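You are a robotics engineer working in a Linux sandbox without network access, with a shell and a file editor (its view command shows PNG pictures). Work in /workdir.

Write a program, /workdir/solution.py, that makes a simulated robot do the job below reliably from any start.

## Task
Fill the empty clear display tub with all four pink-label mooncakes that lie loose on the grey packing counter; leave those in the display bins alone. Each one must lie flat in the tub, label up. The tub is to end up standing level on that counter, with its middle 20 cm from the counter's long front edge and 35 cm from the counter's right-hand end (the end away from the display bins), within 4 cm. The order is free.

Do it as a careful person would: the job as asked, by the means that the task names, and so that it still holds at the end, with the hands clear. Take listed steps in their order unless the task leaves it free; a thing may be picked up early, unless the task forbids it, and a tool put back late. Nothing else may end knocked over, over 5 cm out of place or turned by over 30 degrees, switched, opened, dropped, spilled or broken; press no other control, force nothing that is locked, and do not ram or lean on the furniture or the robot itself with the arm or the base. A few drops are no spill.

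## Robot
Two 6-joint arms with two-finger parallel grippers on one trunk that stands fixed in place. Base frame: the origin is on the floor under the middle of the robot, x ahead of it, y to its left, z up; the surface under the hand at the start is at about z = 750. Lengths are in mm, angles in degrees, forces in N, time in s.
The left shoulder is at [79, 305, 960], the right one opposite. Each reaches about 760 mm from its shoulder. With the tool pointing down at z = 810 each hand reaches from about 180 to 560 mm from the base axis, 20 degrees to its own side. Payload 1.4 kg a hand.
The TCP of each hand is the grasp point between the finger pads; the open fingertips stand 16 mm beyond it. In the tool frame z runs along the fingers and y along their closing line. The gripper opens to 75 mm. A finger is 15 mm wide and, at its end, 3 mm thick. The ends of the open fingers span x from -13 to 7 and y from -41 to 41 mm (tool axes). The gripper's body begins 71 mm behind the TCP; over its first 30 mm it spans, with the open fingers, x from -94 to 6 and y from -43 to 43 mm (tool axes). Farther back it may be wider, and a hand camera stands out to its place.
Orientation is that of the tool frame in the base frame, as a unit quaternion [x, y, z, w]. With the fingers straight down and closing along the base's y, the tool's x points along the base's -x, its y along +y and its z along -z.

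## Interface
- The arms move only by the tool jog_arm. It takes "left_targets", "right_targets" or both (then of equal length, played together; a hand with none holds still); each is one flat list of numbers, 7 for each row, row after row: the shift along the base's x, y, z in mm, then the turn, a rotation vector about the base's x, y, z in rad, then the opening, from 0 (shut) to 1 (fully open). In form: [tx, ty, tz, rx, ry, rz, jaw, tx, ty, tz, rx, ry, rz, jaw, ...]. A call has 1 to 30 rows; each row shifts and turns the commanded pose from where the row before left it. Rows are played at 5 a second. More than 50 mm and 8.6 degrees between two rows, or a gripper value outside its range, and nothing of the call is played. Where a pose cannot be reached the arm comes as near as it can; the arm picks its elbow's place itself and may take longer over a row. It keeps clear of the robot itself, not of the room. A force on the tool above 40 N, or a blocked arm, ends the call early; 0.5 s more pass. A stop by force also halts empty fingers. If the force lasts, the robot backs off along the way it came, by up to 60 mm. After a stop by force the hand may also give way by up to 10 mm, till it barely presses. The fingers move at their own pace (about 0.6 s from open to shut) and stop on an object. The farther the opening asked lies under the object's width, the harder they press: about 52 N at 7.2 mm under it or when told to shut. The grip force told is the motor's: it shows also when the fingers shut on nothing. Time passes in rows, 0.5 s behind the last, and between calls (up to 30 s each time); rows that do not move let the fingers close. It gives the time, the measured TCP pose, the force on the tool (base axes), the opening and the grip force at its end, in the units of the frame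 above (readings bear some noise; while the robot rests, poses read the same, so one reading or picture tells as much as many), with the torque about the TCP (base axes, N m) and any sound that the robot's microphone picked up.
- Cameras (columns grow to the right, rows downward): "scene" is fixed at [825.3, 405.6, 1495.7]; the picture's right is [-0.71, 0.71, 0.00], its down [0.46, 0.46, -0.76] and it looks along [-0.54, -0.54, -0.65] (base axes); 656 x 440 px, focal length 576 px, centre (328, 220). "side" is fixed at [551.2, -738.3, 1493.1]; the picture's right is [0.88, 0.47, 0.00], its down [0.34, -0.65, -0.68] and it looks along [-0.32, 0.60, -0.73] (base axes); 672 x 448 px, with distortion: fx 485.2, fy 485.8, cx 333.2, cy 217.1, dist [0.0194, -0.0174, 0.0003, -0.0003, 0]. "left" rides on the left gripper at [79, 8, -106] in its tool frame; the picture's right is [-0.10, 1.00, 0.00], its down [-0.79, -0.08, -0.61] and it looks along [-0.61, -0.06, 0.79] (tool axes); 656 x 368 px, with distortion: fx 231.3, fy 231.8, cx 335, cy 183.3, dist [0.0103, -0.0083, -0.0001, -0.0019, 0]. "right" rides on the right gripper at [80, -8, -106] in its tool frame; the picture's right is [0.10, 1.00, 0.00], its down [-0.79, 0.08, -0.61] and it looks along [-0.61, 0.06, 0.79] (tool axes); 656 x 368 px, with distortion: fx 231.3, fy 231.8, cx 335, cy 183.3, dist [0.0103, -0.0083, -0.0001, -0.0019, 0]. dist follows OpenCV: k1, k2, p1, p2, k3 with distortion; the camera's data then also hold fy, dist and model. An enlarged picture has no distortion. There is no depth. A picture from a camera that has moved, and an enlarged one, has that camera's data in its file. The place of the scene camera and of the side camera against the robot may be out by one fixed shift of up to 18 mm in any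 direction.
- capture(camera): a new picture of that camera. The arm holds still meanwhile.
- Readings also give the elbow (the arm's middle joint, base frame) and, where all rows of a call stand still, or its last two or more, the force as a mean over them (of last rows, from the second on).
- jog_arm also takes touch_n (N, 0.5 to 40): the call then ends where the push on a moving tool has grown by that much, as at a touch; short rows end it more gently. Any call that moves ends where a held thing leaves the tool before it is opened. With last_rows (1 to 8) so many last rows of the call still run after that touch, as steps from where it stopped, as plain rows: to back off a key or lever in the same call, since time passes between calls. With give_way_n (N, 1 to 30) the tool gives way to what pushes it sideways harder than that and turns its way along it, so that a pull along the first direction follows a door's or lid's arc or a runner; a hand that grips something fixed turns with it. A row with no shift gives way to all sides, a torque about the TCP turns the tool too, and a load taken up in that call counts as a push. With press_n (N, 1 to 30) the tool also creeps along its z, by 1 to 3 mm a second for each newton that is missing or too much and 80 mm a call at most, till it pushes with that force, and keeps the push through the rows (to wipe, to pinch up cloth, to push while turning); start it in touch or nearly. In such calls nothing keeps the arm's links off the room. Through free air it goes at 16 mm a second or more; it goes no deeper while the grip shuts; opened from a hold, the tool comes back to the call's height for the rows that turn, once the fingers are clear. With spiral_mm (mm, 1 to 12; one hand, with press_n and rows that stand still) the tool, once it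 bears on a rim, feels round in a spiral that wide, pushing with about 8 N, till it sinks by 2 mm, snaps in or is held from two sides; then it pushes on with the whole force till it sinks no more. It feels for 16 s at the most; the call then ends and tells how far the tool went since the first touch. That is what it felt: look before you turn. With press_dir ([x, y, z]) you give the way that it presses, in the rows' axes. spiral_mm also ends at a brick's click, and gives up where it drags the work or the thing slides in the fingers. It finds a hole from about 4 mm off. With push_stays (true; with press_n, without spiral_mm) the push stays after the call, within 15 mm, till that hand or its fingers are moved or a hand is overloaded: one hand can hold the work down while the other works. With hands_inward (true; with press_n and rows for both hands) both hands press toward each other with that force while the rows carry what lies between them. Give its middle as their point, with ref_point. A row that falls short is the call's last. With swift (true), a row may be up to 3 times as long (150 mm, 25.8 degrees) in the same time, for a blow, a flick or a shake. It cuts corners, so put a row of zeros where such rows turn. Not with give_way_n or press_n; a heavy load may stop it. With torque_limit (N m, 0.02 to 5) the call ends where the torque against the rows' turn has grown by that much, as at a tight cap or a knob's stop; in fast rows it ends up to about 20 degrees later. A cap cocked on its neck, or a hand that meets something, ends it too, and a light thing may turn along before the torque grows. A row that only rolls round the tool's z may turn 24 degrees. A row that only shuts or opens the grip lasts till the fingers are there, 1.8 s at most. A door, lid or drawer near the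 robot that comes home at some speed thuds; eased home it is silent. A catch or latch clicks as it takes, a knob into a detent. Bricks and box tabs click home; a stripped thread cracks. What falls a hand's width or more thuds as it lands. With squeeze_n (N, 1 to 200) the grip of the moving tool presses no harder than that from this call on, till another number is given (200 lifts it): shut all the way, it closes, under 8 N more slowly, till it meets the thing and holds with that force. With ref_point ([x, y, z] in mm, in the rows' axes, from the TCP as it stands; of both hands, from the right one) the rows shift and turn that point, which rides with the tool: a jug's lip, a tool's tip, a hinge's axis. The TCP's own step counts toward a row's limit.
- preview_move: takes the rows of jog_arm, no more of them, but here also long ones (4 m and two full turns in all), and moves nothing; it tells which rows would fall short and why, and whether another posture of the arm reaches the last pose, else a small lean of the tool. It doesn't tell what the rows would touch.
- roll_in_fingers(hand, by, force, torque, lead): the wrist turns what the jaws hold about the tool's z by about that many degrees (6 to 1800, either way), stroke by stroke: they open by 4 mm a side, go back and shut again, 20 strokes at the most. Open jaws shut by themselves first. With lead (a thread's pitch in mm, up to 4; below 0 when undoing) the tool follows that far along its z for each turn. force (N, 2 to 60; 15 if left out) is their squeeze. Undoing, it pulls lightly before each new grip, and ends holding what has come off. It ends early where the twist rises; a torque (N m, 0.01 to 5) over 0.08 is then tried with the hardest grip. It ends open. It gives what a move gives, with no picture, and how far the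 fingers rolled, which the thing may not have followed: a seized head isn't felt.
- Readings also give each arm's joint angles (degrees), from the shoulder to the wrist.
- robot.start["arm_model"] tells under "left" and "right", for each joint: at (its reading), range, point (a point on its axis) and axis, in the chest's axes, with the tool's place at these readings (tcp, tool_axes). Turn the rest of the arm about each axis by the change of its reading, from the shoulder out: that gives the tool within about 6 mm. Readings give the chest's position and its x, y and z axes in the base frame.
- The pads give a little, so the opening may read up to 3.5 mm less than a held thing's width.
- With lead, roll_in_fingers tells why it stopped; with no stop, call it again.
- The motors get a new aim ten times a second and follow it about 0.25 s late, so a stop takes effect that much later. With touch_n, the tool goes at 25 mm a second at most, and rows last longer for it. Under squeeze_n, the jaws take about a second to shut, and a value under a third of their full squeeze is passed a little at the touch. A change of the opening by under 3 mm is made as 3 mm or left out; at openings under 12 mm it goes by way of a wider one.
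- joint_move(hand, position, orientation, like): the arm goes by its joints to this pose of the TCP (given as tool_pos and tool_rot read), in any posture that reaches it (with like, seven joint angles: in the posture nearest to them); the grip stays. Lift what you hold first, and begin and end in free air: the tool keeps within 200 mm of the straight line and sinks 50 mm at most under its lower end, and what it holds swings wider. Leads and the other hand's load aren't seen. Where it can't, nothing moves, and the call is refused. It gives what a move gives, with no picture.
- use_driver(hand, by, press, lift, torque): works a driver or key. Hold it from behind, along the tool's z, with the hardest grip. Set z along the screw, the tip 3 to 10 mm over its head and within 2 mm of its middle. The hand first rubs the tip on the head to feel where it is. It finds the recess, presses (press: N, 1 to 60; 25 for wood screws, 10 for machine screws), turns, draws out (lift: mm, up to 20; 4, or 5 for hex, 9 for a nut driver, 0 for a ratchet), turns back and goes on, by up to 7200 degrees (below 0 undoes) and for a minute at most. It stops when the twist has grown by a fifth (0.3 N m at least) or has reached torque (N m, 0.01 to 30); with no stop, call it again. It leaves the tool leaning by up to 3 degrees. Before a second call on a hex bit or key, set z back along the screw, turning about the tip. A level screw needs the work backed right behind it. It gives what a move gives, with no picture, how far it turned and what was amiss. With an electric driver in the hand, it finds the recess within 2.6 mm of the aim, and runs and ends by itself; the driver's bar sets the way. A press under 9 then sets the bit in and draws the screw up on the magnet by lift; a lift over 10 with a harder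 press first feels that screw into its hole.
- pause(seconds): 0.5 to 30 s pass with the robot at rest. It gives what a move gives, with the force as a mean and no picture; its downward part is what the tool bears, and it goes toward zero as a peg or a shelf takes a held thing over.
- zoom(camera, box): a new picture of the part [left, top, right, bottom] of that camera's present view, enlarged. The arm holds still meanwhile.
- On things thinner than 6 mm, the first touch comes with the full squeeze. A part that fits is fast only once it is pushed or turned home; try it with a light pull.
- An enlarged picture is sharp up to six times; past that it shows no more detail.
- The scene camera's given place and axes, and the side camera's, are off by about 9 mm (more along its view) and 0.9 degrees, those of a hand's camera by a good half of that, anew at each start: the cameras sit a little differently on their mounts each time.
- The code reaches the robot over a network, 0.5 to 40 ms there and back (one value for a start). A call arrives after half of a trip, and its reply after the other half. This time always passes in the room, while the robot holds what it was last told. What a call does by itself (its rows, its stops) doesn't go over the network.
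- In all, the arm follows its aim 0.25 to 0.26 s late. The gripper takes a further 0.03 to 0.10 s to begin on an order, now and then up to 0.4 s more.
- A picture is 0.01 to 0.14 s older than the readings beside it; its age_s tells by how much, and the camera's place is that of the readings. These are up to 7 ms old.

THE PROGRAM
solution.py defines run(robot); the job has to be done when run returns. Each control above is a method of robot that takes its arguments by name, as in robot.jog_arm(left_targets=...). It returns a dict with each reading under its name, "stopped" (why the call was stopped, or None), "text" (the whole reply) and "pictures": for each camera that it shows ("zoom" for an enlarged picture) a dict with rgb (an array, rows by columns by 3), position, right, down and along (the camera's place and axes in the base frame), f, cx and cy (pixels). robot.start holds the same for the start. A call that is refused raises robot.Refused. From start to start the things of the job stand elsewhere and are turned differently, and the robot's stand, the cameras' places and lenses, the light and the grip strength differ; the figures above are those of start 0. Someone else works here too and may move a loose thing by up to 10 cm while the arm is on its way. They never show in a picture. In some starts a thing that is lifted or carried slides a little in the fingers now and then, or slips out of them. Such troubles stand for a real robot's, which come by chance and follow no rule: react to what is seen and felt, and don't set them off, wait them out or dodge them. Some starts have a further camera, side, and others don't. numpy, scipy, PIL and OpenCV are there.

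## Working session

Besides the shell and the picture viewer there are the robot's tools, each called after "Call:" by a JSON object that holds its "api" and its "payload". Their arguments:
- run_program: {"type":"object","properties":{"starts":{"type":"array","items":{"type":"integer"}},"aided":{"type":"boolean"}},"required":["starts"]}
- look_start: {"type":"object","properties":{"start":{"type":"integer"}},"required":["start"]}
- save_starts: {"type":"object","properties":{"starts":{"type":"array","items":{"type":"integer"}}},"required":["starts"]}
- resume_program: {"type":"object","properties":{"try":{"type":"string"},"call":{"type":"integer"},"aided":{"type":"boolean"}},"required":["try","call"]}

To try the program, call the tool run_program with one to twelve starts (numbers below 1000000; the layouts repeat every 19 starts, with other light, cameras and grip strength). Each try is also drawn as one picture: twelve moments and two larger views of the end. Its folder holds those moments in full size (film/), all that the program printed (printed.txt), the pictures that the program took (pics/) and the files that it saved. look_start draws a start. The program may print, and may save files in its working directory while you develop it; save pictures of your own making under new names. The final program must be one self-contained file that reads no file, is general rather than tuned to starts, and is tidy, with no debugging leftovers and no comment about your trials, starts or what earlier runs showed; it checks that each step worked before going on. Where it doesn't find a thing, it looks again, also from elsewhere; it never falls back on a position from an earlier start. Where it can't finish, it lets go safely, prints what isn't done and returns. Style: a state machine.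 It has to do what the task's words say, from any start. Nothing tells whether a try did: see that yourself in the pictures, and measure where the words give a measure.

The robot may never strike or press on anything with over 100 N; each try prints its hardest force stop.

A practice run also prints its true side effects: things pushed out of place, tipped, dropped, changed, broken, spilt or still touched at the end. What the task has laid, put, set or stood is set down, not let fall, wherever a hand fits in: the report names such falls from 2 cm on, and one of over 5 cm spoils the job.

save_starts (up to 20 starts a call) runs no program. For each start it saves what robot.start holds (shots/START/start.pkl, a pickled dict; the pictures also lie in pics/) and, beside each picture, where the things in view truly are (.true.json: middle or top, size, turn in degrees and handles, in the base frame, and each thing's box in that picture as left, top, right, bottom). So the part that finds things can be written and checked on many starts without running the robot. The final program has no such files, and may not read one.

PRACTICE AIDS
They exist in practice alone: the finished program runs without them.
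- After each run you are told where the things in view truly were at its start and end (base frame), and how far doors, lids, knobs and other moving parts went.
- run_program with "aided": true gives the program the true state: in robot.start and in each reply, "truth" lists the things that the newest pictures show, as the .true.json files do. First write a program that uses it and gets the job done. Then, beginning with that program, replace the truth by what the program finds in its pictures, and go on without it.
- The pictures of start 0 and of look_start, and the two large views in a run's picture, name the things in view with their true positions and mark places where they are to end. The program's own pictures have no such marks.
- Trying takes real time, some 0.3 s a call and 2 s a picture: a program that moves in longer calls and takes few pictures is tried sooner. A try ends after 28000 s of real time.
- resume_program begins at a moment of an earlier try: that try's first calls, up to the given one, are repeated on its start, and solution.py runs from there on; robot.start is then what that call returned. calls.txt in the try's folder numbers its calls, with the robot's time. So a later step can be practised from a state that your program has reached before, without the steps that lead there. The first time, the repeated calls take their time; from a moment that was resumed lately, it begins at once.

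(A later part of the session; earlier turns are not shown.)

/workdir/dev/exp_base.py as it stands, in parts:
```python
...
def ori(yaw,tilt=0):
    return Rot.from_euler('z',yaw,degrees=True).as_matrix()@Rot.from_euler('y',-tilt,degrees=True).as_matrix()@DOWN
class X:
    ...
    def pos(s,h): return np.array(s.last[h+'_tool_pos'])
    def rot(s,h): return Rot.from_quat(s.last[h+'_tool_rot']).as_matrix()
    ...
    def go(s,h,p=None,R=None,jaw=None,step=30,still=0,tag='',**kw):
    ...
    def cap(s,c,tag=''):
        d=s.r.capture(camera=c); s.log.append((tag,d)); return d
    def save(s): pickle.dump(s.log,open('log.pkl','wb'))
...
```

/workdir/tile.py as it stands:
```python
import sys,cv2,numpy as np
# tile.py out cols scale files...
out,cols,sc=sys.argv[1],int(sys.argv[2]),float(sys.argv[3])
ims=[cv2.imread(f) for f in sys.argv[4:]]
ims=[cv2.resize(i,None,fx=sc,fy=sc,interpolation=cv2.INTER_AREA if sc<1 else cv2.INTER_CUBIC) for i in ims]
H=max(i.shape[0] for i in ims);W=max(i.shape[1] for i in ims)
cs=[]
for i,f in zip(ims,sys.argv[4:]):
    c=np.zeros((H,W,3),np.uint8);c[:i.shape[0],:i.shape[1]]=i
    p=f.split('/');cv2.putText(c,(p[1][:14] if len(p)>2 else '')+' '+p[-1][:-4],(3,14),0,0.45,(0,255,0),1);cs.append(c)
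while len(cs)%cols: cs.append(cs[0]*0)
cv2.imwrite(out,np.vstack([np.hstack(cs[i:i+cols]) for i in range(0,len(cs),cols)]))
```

```bash
cd /workdir; cat runs/005_start0/printed.txt | sed 's/ q .*//; s/.name.: .mooncake., //' | cut -c1-220;  python3 tile.py tmp/a.png 4 0.7 $(ls runs/005_start0/pics/*_right.png | tail -n +2)
```

```text
 right t 2.1 cmd [ 278. -479.  860.] err [-2.5  1.3  1.5] rerr [-0.1  0.2  0.5] F [-2.7, 2.7, 0.6] w 75.0 0.1 stop None
 right t 3.1 cmd [ 278. -479.  810.] err [ 1.1 -2.3  3.6] rerr [-0.5 -0.4  0.2] F [-0.6, -0.7, 2.2] w 75.0 0.1 stop None
 right t 3.8 cmd [ 276.9 -476.7  806.4] err [ 0.3 -2.2  3.2] rerr [-0.4 -0.3  0.2] F [0.0, 0.5, 1.6] w 75.0 0.0 stop None
down right t 6.0 cmd [ 276.9 -476.7  769.8] err [ 1.  -3.1  3.1] rerr [-0.5 -0.4  0.1] F [0.2, -1.4, 2.8] w 75.0 0.1 stop None
{'centre': [278.0, -479.0, 762.0], 'corners': [[327.0, -473.0, 764.0], [255.0, -435.0, 764.0], [229.0, -484.0, 761.0], [300.0, -524.0, 762.0]], 'top_z': 774.0, 'yaw': -28.610459665965216}
shut -20 right t 7.7 cmd [ 276.9 -476.7  769.8] err [ 1.2 -2.8  2.7] rerr [-0.5 -0.4  0.2] F [-0.6, -0.6, 0.5] w 58.3 2.6 stop None
 right t 9.0 cmd [ 276.9 -476.7  769.8] err [ 1.2 -2.7  2.6] rerr [-0.5 -0.4  0.2] F [0.2, -0.7, 1.7] w 58.3 2.5 stop None
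{'centre': [276.0, -480.0, 762.0], 'corners': [[324.0, -479.0, 765.0], [259.0, -434.0, 762.0], [229.0, -481.0, 762.0], [293.0, -527.0, 765.0]], 'top_z': 774.0, 'yaw': -35.20015133113236}
lift right t 10.4 cmd [ 276.9 -476.7  809.8] err [-3.   1.7 -4.9] rerr [0.3 0.6 0.2] F [-0.4, -0.2, -2.4] w 58.2 2.5 stop None
{'centre': [272.0, -476.0, 794.0], 'corners': [[319.0, -475.0, 794.0], [254.0, -430.0, 793.0], [224.0, -477.0, 794.0], [288.0, -524.0, 795.0]], 'top_z': 805.0, 'yaw': -35.495641277496986}
lower right t 11.8 cmd [ 276.9 -476.7  769.8] err [ 0.8 -2.6  3.1] rerr [-0.5 -0.3  0.2] F [0.2, -1.2, 1.2] w 58.2 2.2 stop None
open right t 12.7 cmd [ 276.9 -476.7  769.8] err [ 0.5 -2.3  3. ] rerr [-0.5 -0.3  0.4] F [0.2, -0.6, 1.7] w 75.0 0.0 stop None
up right t 13.6 cmd [ 276.9 -476.7  829.8] err [-2.6  0.7 -2.9] rerr [0.2 0.4 0.2] F [0.7, -1.6, -1.6] w 75.0 0.1 stop None
{'centre': [277.0, -480.0, 762.0], 'corners': [[326.0, -478.0, 764.0], [258.0, -434.0, 764.0], [228.0, -481.0, 761.0], [295.0, -527.0, 765.0]], 'top_z': 774.0, 'yaw': -33.690067525979785}
 right t 15.0 cmd [ 277. -480.  860.] err [-1.   1.6 -2.7] rerr [-0.   0.3  0.5] F [1.0, -1.4, -2.1] w 75.0 0.0 stop None
 right t 15.9 cmd [ 277. -480.  810.] err [ 0.9 -0.9  3.7] rerr [-0.8 -0.4  0.4] F [-0.2, 0.0, 2.2] w 75.0 0.1 stop None
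 right t 16.6 cmd [ 276.1 -479.1  806.3] err [ 1.3 -0.8  3.7] rerr [-0.6 -0.4  0.3] F [-0.6, 0.0, 2.5] w 75.0 0.0 stop None
down right t 18.8 cmd [ 276.1 -479.1  769.3] err [ 1.5 -1.4  8.5] rerr [-0.6 -0.4  0.2] F [0.5, -0.5, 5.6] w 75.0 0.1 stop None
{'centre': [276.0, -481.0, 761.0], 'corners': [[324.0, -479.0, 759.0], [257.0, -435.0, 762.0], [227.0, -481.0, 758.0], [293.0, -527.0, 765.0]], 'top_z': 774.0, 'yaw': -34.08588699418923}
shut -40 right t 20.9 cmd [ 276.1 -479.1  769.3] err [ 0.7 -1.3  6.6] rerr [-0.6 -0.2  0.2] F [-1.8, 1.0, 4.4] w 61.1 3.3 stop None
 right t 22.2 cmd [ 276.1 -479.1  769.3] err [ 0.7 -1.7  6.5] rerr [-0.6 -0.2  0.2] F [-1.5, 0.0, 5.1] w 61.0 2.8 stop None
{'centre': [275.0, -480.0, 761.0], 'corners': [[318.0, -477.0, 757.0], [259.0, -433.0, 761.0], [231.0, -480.0, 760.0], [291.0, -528.0, 762.0]], 'top_z': 774.0, 'yaw': -37.70794103541731}
lift right t 23.6 cmd [ 276.1 -479.1  809.3] err [-3.3  1.9 -4.5] rerr [0.3 0.8 0.1] F [0.2, 1.7, -1.8] w 61.0 2.2 stop None
{'centre': [271.0, -477.0, 784.0], 'corners': [[314.0, -474.0, 787.0], [254.0, -431.0, 791.0], [224.0, -477.0, 784.0], [288.0, -524.0, 778.0]], 'top_z': 800.0, 'yaw': -35.97238704928491}
lower right t 25.4 cmd [ 276.1 -479.1  769.3] err [ 0.6 -0.9  8. ] rerr [-0.3 -0.   0.1] F [-0.8, 1.0, 5.5] w 53.0 4.0 stop None
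open right t 26.8 cmd [ 276.1 -479.1  769.3] err [ 0.5 -0.6 10.2] rerr [-0.3 -0.   0.1] F [0.5, 0.0, 1.4] w 75.0 0.2 stop None
up right t 27.7 cmd [ 276.1 -479.1  829.3] err [-2.5  2.2 -2.9] rerr [ 0.2  0.4 -0. ] F [1.0, 0.2, -2.5] w 75.0 0.0 stop None
{'centre': [275.0, -479.0, 762.0], 'corners': [[321.0, -477.0, 760.0], [259.0, -432.0, 764.0], [227.0, -477.0, 760.0], [292.0, -527.0, 765.0]], 'top_z': 774.0, 'yaw': -36.79764575537442}
 right t 29.1 cmd [ 275. -479.  860.] err [-1.7  2.5 -3.5] rerr [0.4 0.6 0.5] F [-1.0, 3.0, -1.6] w 75.0 0.1 stop None
 right t 30.0 cmd [ 275. -479.  810.] err [ 0.8 -1.2  3.6] rerr [-0.2 -0.1  0.5] F [0.6, -0.4, 1.6] w 75.0 0.1 stop None
 right t 30.7 cmd [ 274.2 -477.8  806.4] err [ 1.7 -1.9  3.4] rerr [-0.4 -0.2  0.5] F [0.4, 0.8, 2.4] w 75.0 0.1 stop None
down right t 32.9 cmd [ 274.2 -477.8  769.6] err [ 1.6 -2.3  6.5] rerr [-0.4 -0.2  0.3] F [-1.2, 0.5, 4.0] w 75.0 0.2 stop None
{'centre': [275.0, -479.0, 761.0], 'corners': [[320.0, -477.0, 758.0], [258.0, -433.0, 761.0], [228.0, -477.0, 756.0], [291.0, -527.0, 762.0]], 'top_z': 774.0, 'yaw': -36.94316586615345}
shut -60 right t 34.0 cmd [ 274.2 -477.8  769.6] err [ 0.9 -1.4  5.4] rerr [-0.3  0.   0.3] F [-1.4, 0.8, 3.1] w 64.4 2.0 stop None
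 right t 35.9 cmd [ 274.2 -477.8  769.6] err [ 1.1 -1.6  4.6] rerr [-0.4 -0.2  0.2] F [-0.6, 1.3, 3.0] w 61.0 3.1 stop None
{'centre': [274.0, -479.0, 761.0], 'corners': [[315.0, -477.0, 757.0], [257.0, -432.0, 763.0], [233.0, -475.0, 759.0], [291.0, -526.0, 763.0]], 'top_z': 774.0, 'yaw': -39.61068824002659}
lift right t 37.2 cmd [ 274.2 -477.8  809.6] err [-2.4  2.2 -3.9] rerr [0.4 0.7 0.2] F [1.7, -1.4, -4.0] w 61.0 3.0 stop None
{'centre': [272.0, -476.0, 786.0], 'corners': [[315.0, -475.0, 783.0], [254.0, -430.0, 780.0], [227.0, -474.0, 787.0], [289.0, -522.0, 794.0]], 'top_z': 802.0, 'yaw': -37.09283729704155}
lower right t 38.6 cmd [ 274.2 -477.8  769.6] err [ 2.3 -2.3  6.4] rerr [-0.5 -0.3  0.2] F [-0.5, -0.3, 4.3] w 61.0 2.3 stop None
open right t 39.9 cmd [ 274.2 -477.8  769.6] err [ 2.2 -2.6  7.5] rerr [-0.4 -0.2  0.2] F [-0.6, -0.1, 1.3] w 74.8 0.1 stop None
up right t 40.8 cmd [ 274.2 -477.8  829.6] err [-1.6  1.9 -3. ] rerr [0.2 0.5 0.2] F [0.2, 0.4, -2.4] w 74.9 0.0 stop None
{'centre': [276.0, -480.0, 762.0], 'corners': [[321.0, -479.0, 759.0], [260.0, -433.0, 764.0], [228.0, -477.0, 759.0], [292.0, -527.0, 765.0]], 'top_z': 774.0, 'yaw': -37.52426261445178}
 right t 42.4 cmd [ 276. -480.  860.] err [ 1.8  0.  -1.1] rerr [0.1 0.4 0.6] F [1.8, -2.1, -0.6] w 74.9 0.0 stop None
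 right t 43.3 cmd [ 276. -480.  810.] err [ 1.4 -0.8  4.1] rerr [-0.4  0.1  0.6] F [0.0, 1.7, 2.2] w 74.9 0.0 stop None
 right t 44.1 cmd [ 274.6 -479.2  805.9] err [ 1.6 -0.5  3.4] rerr [-0.3  0.   0.6] F [0.4, -0.3, 2.1] w 74.9 0.0 stop None
down right t 46.2 cmd [ 274.6 -479.2  769.6] err [0.7 0.1 5.4] rerr [-0.3  0.   0.4] F [0.1, 0.2, 4.3] w 75.0 0.3 stop None
{'centre': [275.0, -480.0, 761.0], 'corners': [[320.0, -478.0, 759.0], [258.0, -433.0, 761.0], [228.0, -477.0, 756.0], [292.0, -526.0, 763.0]], 'top_z': 774.0, 'yaw': -36.724107172924796}
shut -90 right t 47.4 cmd [ 274.6 -479.2  769.6] err [0.5 0.6 4.7] rerr [-0.2 -0.1  0.2] F [0.3, 0.5, 2.3] w 66.2 2.4 stop None
 right t 48.7 cmd [ 274.6 -479.2  769.6] err [0.4 0.6 4.6] rerr [-0.2 -0.1  0.2] F [0.3, 0.7, 3.0] w 66.2 2.7 stop None
{'centre': [275.0, -480.0, 761.0], 'corners': [[320.0, -479.0, 759.0], [258.0, -434.0, 760.0], [229.0, -477.0, 757.0], [292.0, -525.0, 760.0]], 'top_z': 774.0, 'yaw': -36.649247467668594}
lift right t 50.5 cmd [ 274.6 -479.2  809.6] err [-1.6  2.8 -4. ] rerr [0.6 0.6 0.2] F [1.0, -0.9, -3.0] w 62.8 2.6 stop None
{'centre': [273.0, -478.0, 786.0], 'corners': [[317.0, -478.0, 782.0], [256.0, -432.0, 784.0], [226.0, -476.0, 786.0], [289.0, -522.0, 793.0]], 'top_z': 801.0, 'yaw': -36.57303097851933}
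lower right t 51.9 cmd [ 274.6 -479.2  769.6] err [ 0.7 -1.2  6.2] rerr [-0.2 -0.1  0.2] F [-0.8, 0.7, 5.5] w 62.8 2.8 stop None
open right t 53.2 cmd [ 274.6 -479.2  769.6] err [ 1.7 -1.8  7.1] rerr [-0.5 -0.3  0.2] F [0.1, 1.0, 1.4] w 74.6 0.1 stop None
up right t 54.2 cmd [ 274.6 -479.2  829.6] err [-0.9  2.2 -2.1] rerr [ 0.2  0.4 -0. ] F [0.6, -0.5, -1.5] w 74.8 0.1 stop None
{'centre': [274.0, -478.0, 761.0], 'corners': [[319.0, -474.0, 759.0], [255.0, -432.0, 764.0], [227.0, -478.0, 759.0], [293.0, -524.0, 762.0]], 'top_z': 774.0, 'yaw': -34.094977954765554}
```

View /workdir/tmp/a.png

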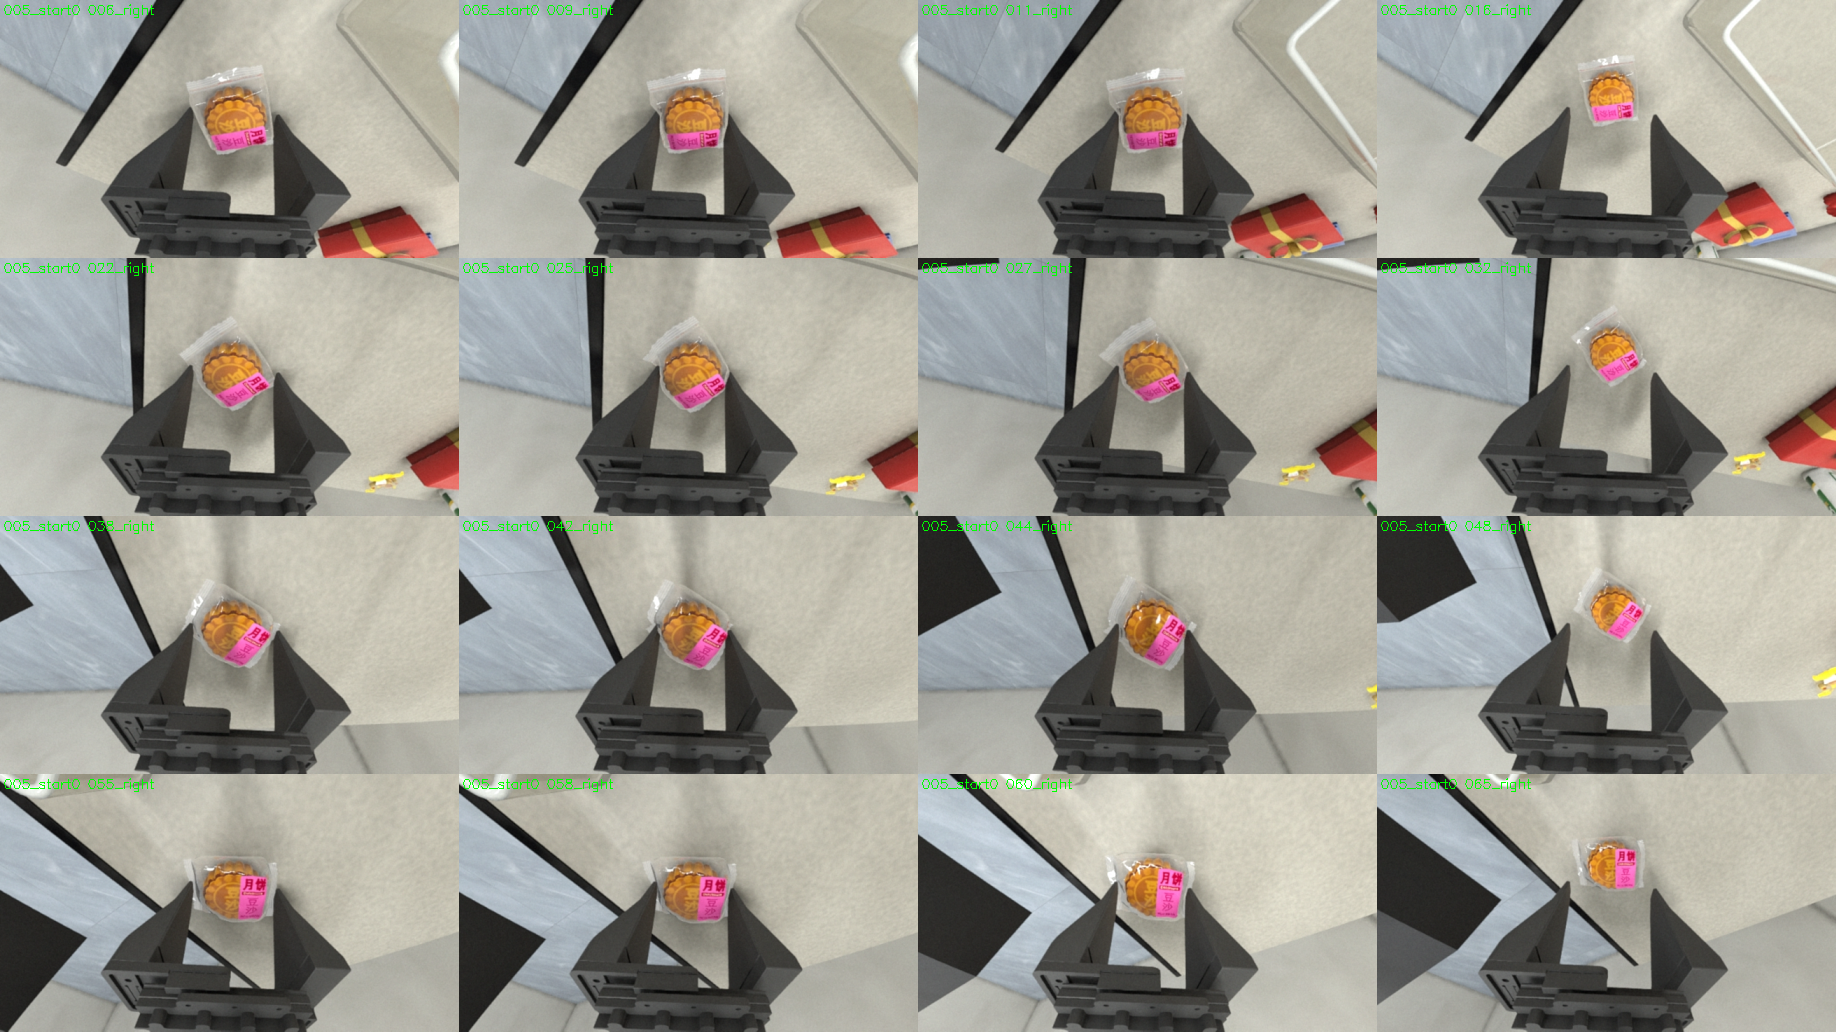

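```bash
cd /workdir; cat > dev/kin0.py <<'E'
import pickle,numpy as np
from scipy.spatial.transform import Rotation as R
np.set_printoptions(precision=3,suppress=True,linewidth=200)
for s in (0,5):
  d=pickle.load(open(f'shots/{s}/start.pkl','rb'))
  for h in('left','right'):
    m=d['arm_model'][h]
    P=np.array(m['point']);A=np.array(m['axis']);tcp=np.array(m['tcp']);T=np.array(m['tool_axes']).T
    q0=np.array([0,0,0,0,0,90,0.])
    for i in range(7):
        if not A[i].any(): continue
        r=R.from_rotvec(A[i]/np.linalg.norm(A[i])*np.radians(q0[i]-m['at'][i])).as_matrix()
        o=P[i].copy()
        P[i+1:]=(P[i+1:]-o)@r.T+o;A[i+1:]=A[i+1:]@r.T;tcp=r@(tcp-o)+o;T=r@T
    print(h);print(np.c_[P,A]);print(tcp);print(T.T)
E
python3 dev/kin0.py
```

```text
left
[[ 60.    300.    -40.9     0.      0.     -1.   ]
 [ 79.961 299.944   0.      0.      1.      0.   ]
 [ 79.961 299.944   0.      0.      0.      0.   ]
 [ 80.009 300.015 264.001   0.      1.     -0.   ]
 [ 20.031 299.958 509.008   0.      1.      0.   ]
 [-19.501 300.045 583.022  -1.      0.      0.   ]
 [ 20.071 299.995 618.31   -0.      0.     -1.   ]]
[ 64.088 300.007 749.31 ]
[[ 1. -0.  0.]
 [ 0.  1.  0.]
 [ 0. -0.  1.]]
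right
[[  60.    -300.     -40.9      0.       0.       1.   ]
 [  79.99  -299.992    0.       0.       1.       0.   ]
 [  79.99  -299.992    0.       0.       0.       0.   ]
 [  80.019 -299.95   264.025    0.       1.       0.   ]
 [  20.09  -300.009  509.043    0.       1.      -0.   ]
 [ -19.354 -300.052  583.012    1.      -0.      -0.   ]
 [  20.153 -299.979  618.345    0.       0.       1.   ]]
[  64.089 -300.025  749.302]
[[ 1. -0. -0.]
 [ 0.  1. -0.]
 [ 0.  0.  1.]]
left
[[ 60.    300.    -40.9     0.      0.     -1.   ]
 [ 80.056 299.979   0.      0.      1.      0.   ]
 [ 80.056 299.979   0.      0.      0.      0.   ]
 [ 80.01  299.941 263.991   0.      1.     -0.   ]
 [ 20.024 299.962 508.976   0.      1.     -0.   ]
 [-19.455 300.001 582.982  -1.      0.     -0.   ]
 [ 19.932 299.988 618.281   0.     -0.     -1.   ]]
[ 63.994 300.063 749.228]
[[ 1. -0.  0.]
 [ 0.  1. -0.]
 [-0.  0.  1.]]
right
[[  60.    -300.     -40.9      0.       0.       1.   ]
 [  80.041 -300.008   -0.       0.       1.       0.   ]
 [  80.041 -300.008   -0.       0.       0.       0.   ]
 [  79.998 -299.956  263.972    0.       1.       0.   ]
 [  19.998 -299.936  508.979    0.       1.       0.   ]
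 [ -19.523 -299.968  583.007    1.      -0.       0.   ]
 [  19.96  -300.038  618.279   -0.       0.       1.   ]]
[  64.044 -300.042  749.287]
[[ 1. -0.  0.]
 [ 0.  1. -0.]
 [-0.  0.  1.]]
```

```bash
cd /workdir; cat dev/exp_base.py > solution.py; cat >> solution.py <<'E'
def proj(p,P):
    v=np.array(P)-p['position']; z=v@p['along']; return np.array([v@p['right']/z*p['f']+p['cx'],v@p['down']/z*p['f']+p['cy']])
def run(robot):
    x=X(robot); h='right'
    sc=robot.start['pictures']['side']
    # hand seen along its y, and along its x, by the other hand's camera and the side camera
    x.go('right',[400,-230,900],ori(0))
    for k,(R,jaw) in enumerate([(ori(0),1),(ori(90),1),(ori(-70),1),(ori(-70),0)]):
        x.go('right',[400,-230,900],R,jaw=jaw,still=3)
        u=proj(sc,x.pos('right')+[0,0,90])
        d=robot.zoom(camera='side',box=[int(u[0]-150),max(0,int(u[1]-100)),int(u[0]+150),int(u[1]+100)]); x.log.append(('zoom',d))
        if k==0:
            x.go('left',[400,130,900],ori(-90,45))
        x.cap('left'); x.cap('right')
    x.save()
E
```

```text
(no output)
```

Call:
{"api": "run_program", "payload": {"starts": [0]}}

```text
start 0: the program ran to its end; ended at 18 s after 18 calls; force stops 0; side effects: none; picture: runs/006_start0/film.png
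truly, at the start (base frame, mm): mooncake middle [368.0, 69.0, 762.0], turned -13.0 degrees; clear display tub top [393.0, -226.0, 754.0], turned 11.0 degrees; mooncake middle [410.0, -21.0, 762.0], turned 0.0 degrees; mooncake middle [278.0, -479.0, 762.0], turned -26.0 degrees; mooncake middle [492.0, 98.0, 762.0], turned 156.0 degrees; clear display tub middle [393.0, -226.0, 787.0], turned 11.0 degrees; packing counter top [580.0, 85.0, 750.0], turned -90.0 degrees; shop scale tare button middle [527.0, 415.0, 814.0], slid to -0.0 (shut 0.0, open 2.0); shop scale middle [670.0, 475.0, 960.0], turned -90.0 degrees; red-label pastry middle [670.0, -221.0, 762.0], turned -90.0 degrees
truly, at the end (base frame, mm): mooncake middle [368.0, 69.0, 762.0], turned -13.0 degrees; clear display tub top [393.0, -226.0, 754.0], turned 11.0 degrees; mooncake middle [410.0, -21.0, 762.0], turned 0.0 degrees; mooncake middle [278.0, -479.0, 762.0], turned -26.0 degrees; mooncake middle [492.0, 98.0, 762.0], turned 156.0 degrees; clear display tub middle [393.0, -226.0, 787.0], turned 11.0 degrees; packing counter top [580.0, 85.0, 750.0], turned -90.0 degrees; red-label pastry middle [670.0, -221.0, 762.0], turned -90.0 degrees; shop scale tare button middle [527.0, 415.0, 814.0], slid to -0.0 (shut 0.0, open 2.0); green print button middle [767.0, 137.0, 859.0], slid to -0.0 (shut 0.0, open 3.0); box lid middle [680.0, -470.0, 792.0], turned -86.0 degrees; printer power switch middle [768.0, 228.0, 862.0], turned to 10.0 degrees (shut -10.0, open 10.0); gift box middle [680.0, -470.0, 771.0], turned -86.0 degrees; tongs middle [800.0, -175.0, 765.0], turned -87.0 degrees; label printer middle [819.0, 180.0, 802.0], turned -90.0 degrees
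truly, parts that move: shop scale tare button slides from 0 (shut) to 2 (open) mm: -0 at the start, -0 to -0 on the way, -0 at the end; green print button slides from 0 (shut) to 3 (open) mm: -0 at the start, -0 to -0 on the way, -0 at the end; printer power switch turns from -10 (shut) to 10 (open) degrees: 10 at the start, 10 to 10 on the way, 10 at the end
 right t 1.6 cmd [ 400. -230.  900.] err [-2.7  0.2  2.2] rerr [0.3 0.1 0.2] F [-7.6, -2.4, -1.1] w 75.0 0.1 stop None q [10.3, 27.3, 0.0, 88.3, 64.4, 89.7, 10.1]
 right t 2.9 cmd [ 400. -230.  900.] err [-2.3  0.   2.3] rerr [0.3 0.1 0.2] F [-4.7, -1.0, -1.1] w 75.0 0.1 stop None q [10.3, 27.3, 0.0, 88.3, 64.3, 89.7, 10.0]
 left t 6.5 cmd [400. 130. 900.] err [-4.3  3.  -0.5] rerr [0.6 0.9 0.4] F [-4.9, 1.1, 0.2] w 75.0 0.0 stop None q [13.7, 16.7, 0.0, 108.3, 42.3, 47.0, -70.6]
 right t 10.3 cmd [ 400. -230.  900.] err [ 0.8 -0.3 -2.4] rerr [-0.2  0.6 -0.3] F [3.6, 1.3, 0.0] w 75.0 0.1 stop None q [18.4, 22.1, 0.0, 97.1, 61.5, 90.0, -71.3]
 right t 16.1 cmd [ 400. -230.  900.] err [-0.4  0.5 -2.8] rerr [-0.   0.6  0.4] F [3.9, 0.9, -0.1] w 75.0 0.1 stop None q [4.7, 21.3, 0.0, 98.3, 61.0, 90.0, 74.3]
 right t 17.9 cmd [ 400. -230.  900.] err [-0.2  0.7 -3. ] rerr [0.  0.4 0.4] F [3.5, 0.5, 1.3] w 0.0 40.5 stop None q [4.8, 21.2, 0.0, 98.4, 60.8, 90.0, 74.4]
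```

```bash
cd /workdir; python3 tile.py tmp/a.png 2 1 $(ls runs/006_start0/pics/*_zoom.png | head -3)  $(ls runs/006_start0/pics/*_left.png | tail -n +2|head -3)
```

```text
(no output)
```

View /workdir/tmp/a.png

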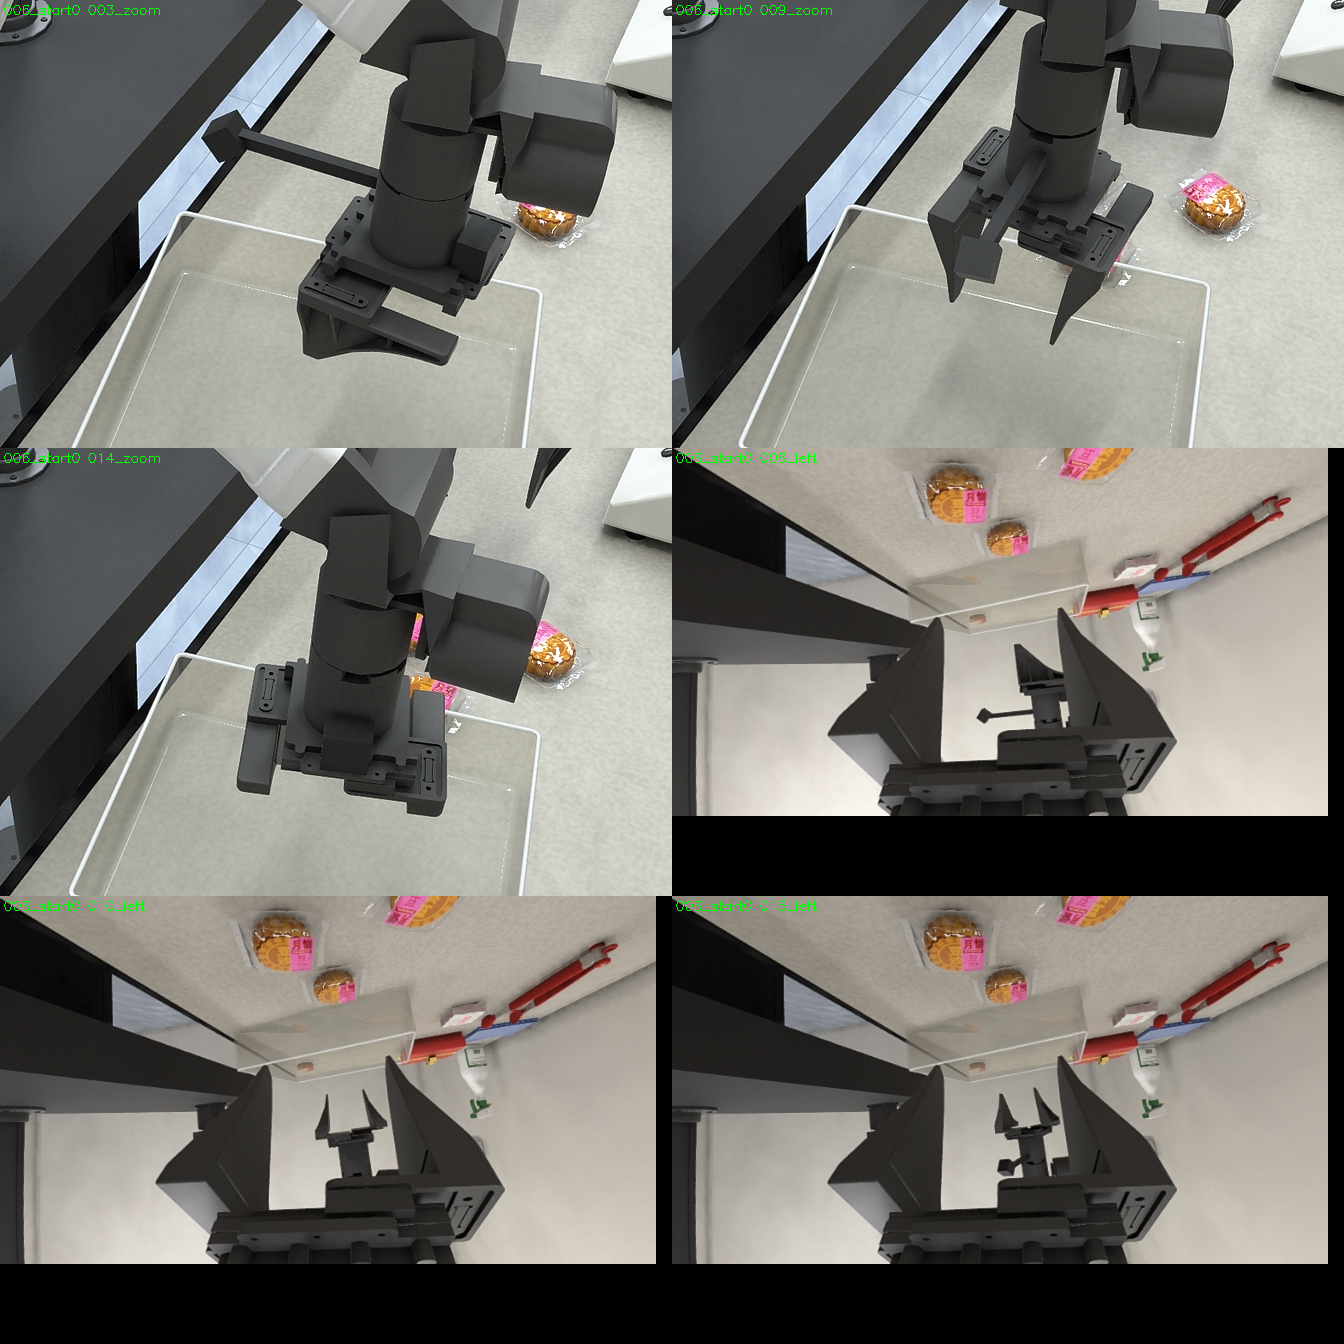

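```bash
cd /workdir; cat dev/exp_base.py > solution.py; cat >> solution.py <<'E'
def proj(p,P):
    v=np.array(P)-p['position']; z=v@p['along']; return np.array([v@p['right']/z*p['f']+p['cx'],v@p['down']/z*p['f']+p['cy']])
def run(robot):
    x=X(robot); h='right'
    sc=robot.start['pictures']['scene']
    P=np.array([500,-60,950.])
    a=P+[-40,-40,60]-sc['position']; a/=np.linalg.norm(a)
    r=np.cross(a,[0,0,1.]); r/=np.linalg.norm(r); dn=np.cross(a,r)
    x.go(h,[350,-200,1000])
    for k,R in enumerate([np.c_[a,np.cross(dn,a),dn],np.c_[np.cross(a,dn),a,dn]]):
        x.go(h,P,R,jaw=1,still=3)
        u=proj(sc,x.pos(h)-x.rot(h)[:,2]*80)
        d=robot.zoom(camera='scene',box=[int(u[0]-165),max(0,int(u[1]-110)),int(u[0]+165),int(u[1]+110)]); x.log.append(('zoom',d))
    x.save()
E
cat > dev/ortho.py <<'E'
import pickle,numpy as np,cv2,sys
from scipy.spatial.transform import Rotation as Rot
L=pickle.load(open(sys.argv[1],'rb'))
out=[];k=0
for i,(t,d) in enumerate(L):
    if t=='zoom':
        r=L[i-1][1];p=d['pictures']['zoom'];P=np.array(r['right_tool_pos']);R=Rot.from_quat(r['right_tool_rot']).as_matrix()
        u,v=np.meshgrid(np.arange(-150,150,.4),np.arange(-230,50,.4))
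        Q=P+u[...,None]*R[:,1-k]+v[...,None]*R[:,2]
        w=Q-p['position'];z=w@p['along']
        im=cv2.remap(p['rgb'][:,:,::-1].copy(),(w@p['right']/z*p['f']+p['cx']).astype('f4'),(w@p['down']/z*p['f']+p['cy']).astype('f4'),cv2.INTER_LINEAR)
        im=(255*(im/255.)**.55).astype('u1')
        for a in range(-140,150,20): cv2.line(im,(int((a+150)/.4),0),(int((a+150)/.4),700),(0,200,0) if a else (0,0,255),1);cv2.putText(im,str(a),(int((a+150)/.4),12),0,.4,(0,0,255))
        for a in range(-220,50,20): cv2.line(im,(0,int((a+230)/.4)),(750,int((a+230)/.4)),(0,200,0) if a else (0,0,255),1);cv2.putText(im,str(a),(0,int((a+230)/.4)),0,.4,(0,0,255))
        out.append(im);k+=1
cv2.imwrite('tmp/a.png',np.hstack(out))
E
```

```text
(no output)
```

Call:
{"api": "run_program", "payload": {"starts": [0], "aided": true}}

```text
start 0: the program ran to its end; ended at 8 s after 5 calls; force stops 0; side effects: none; picture: runs/007_start0/film.png
truly, at the start (base frame, mm): mooncake middle [368.0, 69.0, 762.0], turned -13.0 degrees; clear display tub top [393.0, -226.0, 754.0], turned 11.0 degrees; mooncake middle [410.0, -21.0, 762.0], turned 0.0 degrees; mooncake middle [278.0, -479.0, 762.0], turned -26.0 degrees; mooncake middle [492.0, 98.0, 762.0], turned 156.0 degrees; clear display tub middle [393.0, -226.0, 787.0], turned 11.0 degrees; packing counter top [580.0, 85.0, 750.0], turned -90.0 degrees; shop scale tare button middle [527.0, 415.0, 814.0], slid to -0.0 (shut 0.0, open 2.0); shop scale middle [670.0, 475.0, 960.0], turned -90.0 degrees; red-label pastry middle [670.0, -221.0, 762.0], turned -90.0 degrees
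truly, at the end (base frame, mm): mooncake middle [368.0, 69.0, 762.0], turned -13.0 degrees; clear display tub top [393.0, -226.0, 754.0], turned 11.0 degrees; mooncake middle [410.0, -21.0, 762.0], turned 0.0 degrees; mooncake middle [278.0, -479.0, 762.0], turned -26.0 degrees; mooncake middle [492.0, 98.0, 762.0], turned 156.0 degrees; clear display tub middle [393.0, -226.0, 787.0], turned 11.0 degrees; packing counter top [580.0, 85.0, 750.0], turned -90.0 degrees; shop scale tare button middle [527.0, 415.0, 814.0], slid to -0.0 (shut 0.0, open 2.0); red-label pastry middle [670.0, -221.0, 762.0], turned -90.0 degrees; green print button middle [767.0, 137.0, 859.0], slid to -0.0 (shut 0.0, open 3.0); tongs middle [800.0, -175.0, 765.0], turned -87.0 degrees; printer power switch middle [768.0, 228.0, 862.0], turned to 10.0 degrees (shut -10.0, open 10.0); shop scale middle [670.0, 475.0, 960.0], turned -90.0 degrees; label printer middle [819.0, 180.0, 802.0], turned -90.0 degrees; printer cover middle [866.0, 180.0, 862.0], turned to -0.0 degrees (shut 0.0, open 105.0)
truly, parts that move: shop scale tare button slides from 0 (shut) to 2 (open) mm: -0 at the start, -0 to -0 on the way, -0 at the end; green print button slides from 0 (shut) to 3 (open) mm: -0 at the start, -0 to -0 on the way, -0 at the end; printer power switch turns from -10 (shut) to 10 (open) degrees: 10 at the start, 10 to 10 on the way, 10 at the end; printer cover turns from 0 (shut) to 105 (open) degrees: -0 at the start, -0 to -0 on the way, -0 at the end
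 right t 1.4 cmd [ 350. -200. 1000.] err [-0.6  0.7  0. ] rerr [ 0.3 -0.3  0.1] F [-6.8, -3.3, -3.6] w 75.0 0.1 stop None q [16.5, 16.5, 0.0, 81.0, 81.9, 89.4, 16.4]
 right t 4.5 cmd [500. -60. 950.] err [-1.6 -3.1  2.1] rerr [-0.2 -0.1 -0.7] F [-3.0, -2.4, -0.4] w 75.0 0.0 stop None q [24.8, 28.3, 0.0, 80.2, 37.2, 73.1, -23.5]
 right t 8.2 cmd [500. -60. 950.] err [-0.1  0.1 -4.7] rerr [-0.3  0.8 -0.1] F [3.6, 2.5, 1.4] w 75.0 0.1 stop None q [28.0, 19.4, 0.0, 100.5, 25.8, 74.3, -110.9]
```

```bash
cd /workdir; python3 dev/ortho.py runs/007_start0/log.pkl
```

```text
(no output)
```

View /workdir/tmp/a.png

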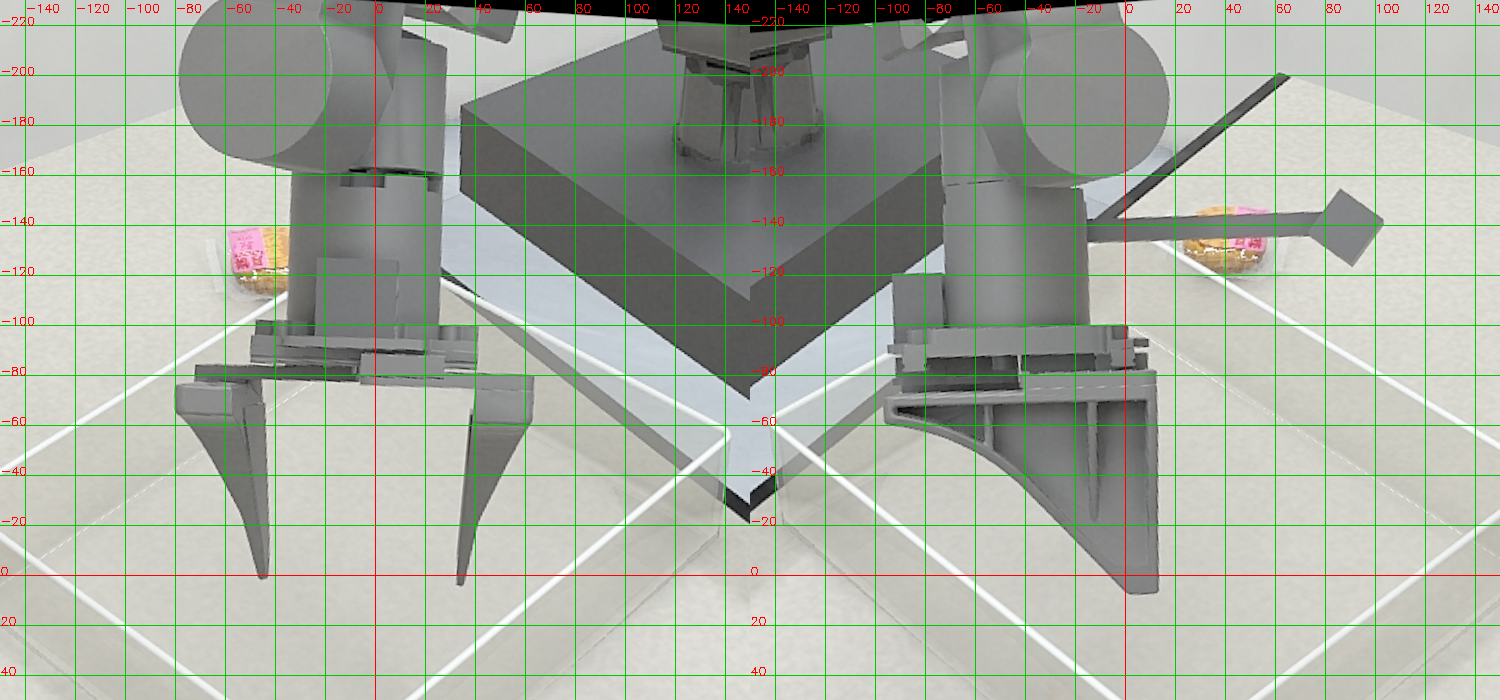

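```bash
cd /workdir; cat > dev/truecam.py <<'E'
import pickle,json,numpy as np,cv2,itertools
from scipy.spatial.transform import Rotation as Rot
from scipy.optimize import least_squares
np.set_printoptions(precision=1,suppress=True,linewidth=200)
def camof(p):
    return np.array(p['position'],float),np.array([p['right'],p['down'],p['along']],float)
def proj(p,C,M,P):
    v=(np.asarray(P,float)-C)@M.T; x=v[...,0]/v[...,2]; y=v[...,1]/v[...,2]
    if 'dist' in p:
        k1,k2,p1,p2,k3=p['dist']; r=x*x+y*y; g=1+k1*r+k2*r*r
        x,y=x*g+2*p1*x*y+p2*(r+2*x*x),y*g+p1*(r+2*y*y)+2*p2*x*y
    return np.stack([x*p['f']+p['cx'],y*p.get('fy',p['f'])+p['cy']],-1)
def corners(t):
    R=Rot.from_euler('z',t['yaw'],degrees=True).as_matrix()
    return np.array(list(itertools.product([-.5,.5],repeat=3)))*t['size']@R.T+t['centre']
def truecam(p,things):
    C0,M0=camof(p); H,W=p['rgb'].shape[:2]
    ts=[t for t in things if 'box' in t and 'centre' in t and 'size' in t and t['name'] in('mooncake','clear display tub','red-label pastry') and t['box'][0]>2 and t['box'][1]>2 and t['box'][2]<W-2 and t['box'][3]<H-2]
    def res(x):
        C=C0+x[:3];M=M0@Rot.from_rotvec(np.radians(x[3:])).as_matrix().T
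        r=[]
        for t in ts:
            u=proj(p,C,M,corners(t)); r+=list(np.r_[u.min(0),u.max(0)]-t['box'])
        return np.r_[r,x[:3]/30,x[3:]/10]
    s=least_squares(res,np.zeros(6),loss='soft_l1')
    x=s.x
    return C0+x[:3],M0@Rot.from_rotvec(np.radians(x[3:])).as_matrix().T,x,s.fun[:-6].reshape(-1,4)
if __name__=='__main__':
  for s in range(19):
    d=pickle.load(open(f'shots/{s}/start.pkl','rb'))
    o=''
    for c in('scene','right','left'):
        th=json.load(open(f'shots/{s}/pics/000_{c}.true.json'))['things']
        C,M,x,r=truecam(d['pictures'][c],th)
        o+=f' {c} {x} n{len(r)} {np.sqrt((r**2).mean()) if len(r) else 0:.1f} |'
    print(s,o)
E
python3 dev/truecam.py
```

```text
0  scene [12.3  1.3 -4.4  0.7  0.4 -0.4] n6 3.7 | right [-8.  -5.9  0.9  0.6 -1.6 -2.3] n6 5.5 | left [-32.9  21.6  52.9   4.3  -3.9  -1.5] n4 3.9 |
1  scene [ 3.9  8.3 39.7  1.2 -1.7  0.1] n5 2.7 | right [-11.6 -20.8  42.8  -5.1  -1.8   2.5] n4 7.4 | left [-29.3 -25.4 -12.2   2.6  -4.9  -3.5] n4 4.3 |
2  scene [ 39.5   8.9 -14.4   0.4   1.   -0.4] n5 4.0 | right [-17.4   5.2 -10.1  -1.1  -3.1  -1.3] n4 6.3 | left [-34.8   5.7  59.4   4.4  -1.8  -1.8] n2 3.5 |
3  scene [18.6  6.5 12.2  0.4  0.4 -1. ] n5 3.9 | right [ -3.9 -16.6   2.4  -1.    0.4   4.7] n4 7.1 | left [-17.3 -11.8   7.6   4.3  -3.5  -1.5] n3 3.4 |
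4  scene [ 19.8 -20.   -8.8   0.7   1.   -1.2] n5 4.2 | right [-9.2  1.6  8.7  0.5  0.5 -1.4] n4 4.9 | left [-10.7 -31.   14.1   0.6  -2.9   2.8] n5 4.5 |
5  scene [ 37.6 -10.3  32.2   1.2   1.3  -0.1] n5 4.3 | right [  32.3 -129.7    6.1    6.2    0.3    6.9] n2 3.2 | left [-19.8  18.5 -11.1   2.9  -3.2  -1.6] n5 8.1 |
6  scene [ 39.1 -16.7  -8.8  -0.3   0.9  -0.2] n5 3.9 | right [-5.   6.3  6.4 -3.  -1.2  0.5] n4 5.2 | left [-22.7  19.4  -3.3   0.8  -2.4  -4.4] n5 6.7 |
7  scene [39.2 -0.3  4.6  0.1  1.4  0.3] n5 3.6 | right [-16.2   0.8 -12.4   0.9  -2.5  -0. ] n4 7.1 | left [-25.   -0.7 -10.5   1.4  -4.9  -1.3] n5 7.0 |
8  scene [-21.4  -4.6  19.6   0.1  -1.4  -0.4] n5 3.2 | right [-7.3  5.8 -1.5 -3.5 -1.5 -0.4] n5 7.6 | left [-20.    8.7  82.7   5.4  -0.7   1.2] n2 3.5 |
9  scene [ 19.8 -13.4  17.5   0.8  -0.1   0.3] n5 3.4 | right [ 0.2 56.8 10.2 -2.2 -0.5 -3.6] n2 8.3 | left [-16.9 -25.9   5.3   1.6  -4.9  -1.4] n4 5.3 |
10  scene [  8.6 -28.4  -6.6   0.9   0.2   0.8] n6 3.7 | right [ 12.3 -13.7  12.7  -2.6   3.9   0.3] n5 4.5 | left [ -5.6 -24.9  10.    4.2  -1.3  -1.8] n4 6.7 |
11  scene [22.1  5.1  2.   0.2  0.8 -1. ] n5 5.2 | right [-27.   -9.4 -24.1  -2.1  -5.4   2.8] n4 6.1 | left [-13.7   3.6  14.6   2.7   1.   -0.6] n5 6.1 |
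12  scene [30.7 -5.4  7.9  0.5  0.3  0.2] n5 4.9 | right [ -2.5  -2.9 -11.9   1.1  -0.3  -2.6] n5 5.0 | left [ 8.7  0.6 15.2  3.2  0.8 -3.2] n4 8.5 |
13  scene [ 25.5 -15.8  -9.6  -0.1   0.3   0.6] n5 4.1 | right [-19.3  -6.    2.8   1.6  -1.3  -2.8] n4 4.8 | left [-7.1 -9.1 -1.2  0.9 -2.1  1.2] n2 6.8 |
14  scene [ 1.5  3.8  6.3  1.4 -0.7 -0.9] n5 3.7 | right [ -1.2  -7.8 -18.4   1.4  -2.6  -2.4] n4 7.8 | left [-22.5   6.9  -0.7   1.9  -2.3  -1.3] n4 6.4 |
15  scene [ 3.4  3.6 22.1  0.4 -0.1 -1.1] n5 3.5 | right [ -8.  -13.5   3.8  -0.8  -0.9   0.8] n4 6.4 | left [-4.4 32.  12.5 -4.1  0.8  2.5] n3 3.9 |
16  scene [20.7 -3.4 18.6  0.3  0.5  0.4] n5 3.7 | right [-24.   14.9  -1.9  -4.4  -3.9  -1.9] n4 5.7 | left [-4.  31.6 37.6 -0.8  3.2  1.1] n2 10.9 |
17  scene [32.2 -8.5 12.2 -0.9  1.   1.5] n5 3.5 | right [ 0.5  3.  15.2  1.7  0.9 -3.3] n3 5.9 | left [ -5.4 -33.6  20.6   3.6   0.6   3.8] n4 4.0 |
18  scene [ 15.2 -24.3 -13.3   1.5   0.8  -0.1] n6 4.4 | right [ -3.6 -48.8 -17.7   1.    0.3   2.8] n3 9.5 | left [ -4.2 -50.6  28.2   8.4   2.   -0.2] n3 8.6 |
```

```bash
cd /workdir; cat > dev/col.py <<'E'
import pickle,json,numpy as np,cv2
H1=np.zeros((90,64));H2=np.zeros((90,64));crops=[]
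for s in range(19):
    d=pickle.load(open(f'shots/{s}/start.pkl','rb'))
    for c,p in d['pictures'].items():
        th=json.load(open(f'shots/{s}/pics/000_{c}.true.json'))['things']
        im=p['rgb'].astype('f4')
        hsv=cv2.cvtColor(im/255,cv2.COLOR_RGB2HSV)
        g=(hsv[...,1]<.3)&(hsv[...,2]>np.percentile(hsv[...,2],50))
        w=np.median(im[g],0)
        if c=='scene': print(s,w)
        hsv=cv2.cvtColor(im/w,cv2.COLOR_RGB2HSV)
        m=np.zeros(im.shape[:2],bool)
        for t in th:
            if t['name']=='mooncake' and 'box' in t:
                l,tp,r,b=t['box'];m[max(tp,0):b,max(l,0):r]=1
        ok=hsv[...,2]>.35
        for H,k in((H1,m&ok),(H2,~m&ok)):
            H+=np.histogram2d((hsv[k][:,0]+90)%360,hsv[k][:,1],[90,64],[[0,180],[0,1]])[0]
o=[]
for H in(H1,H2):
    a=cv2.applyColorMap(np.clip(np.log1p(H)*30,0,255).astype('u1').T,cv2.COLORMAP_JET);a=cv2.resize(a,None,fx=8,fy=7,interpolation=0)
    for h in range(-90,90,15): cv2.putText(a,str(h),((h+90)*4,440),0,.4,(255,255,255))
    for k in range(1,10): cv2.putText(a,str(k/10),(0,int(k*44.8)),0,.4,(255,255,255))
    o.append(a)
cv2.imwrite('tmp/a.png',np.hstack(o))
E
python3 dev/col.py
```

```text
0 [181. 180. 175.]
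1 [224. 198. 175.]
2 [177. 164. 148.]
3 [177. 168. 158.]
4 [181. 171. 161.]
5 [187. 179. 166.]
6 [188. 176. 153.]
7 [176. 170. 154.]
8 [219. 210. 202.]
9 [146. 142. 129.]
10 [228. 212. 192.]
11 [175. 171. 167.]
12 [180. 183. 170.]
13 [199. 196. 181.]
14 [195. 180. 165.]
15 [211. 204. 185.]
16 [177. 156. 133.]
17 [182. 174. 167.]
18 [199. 179. 154.]
```

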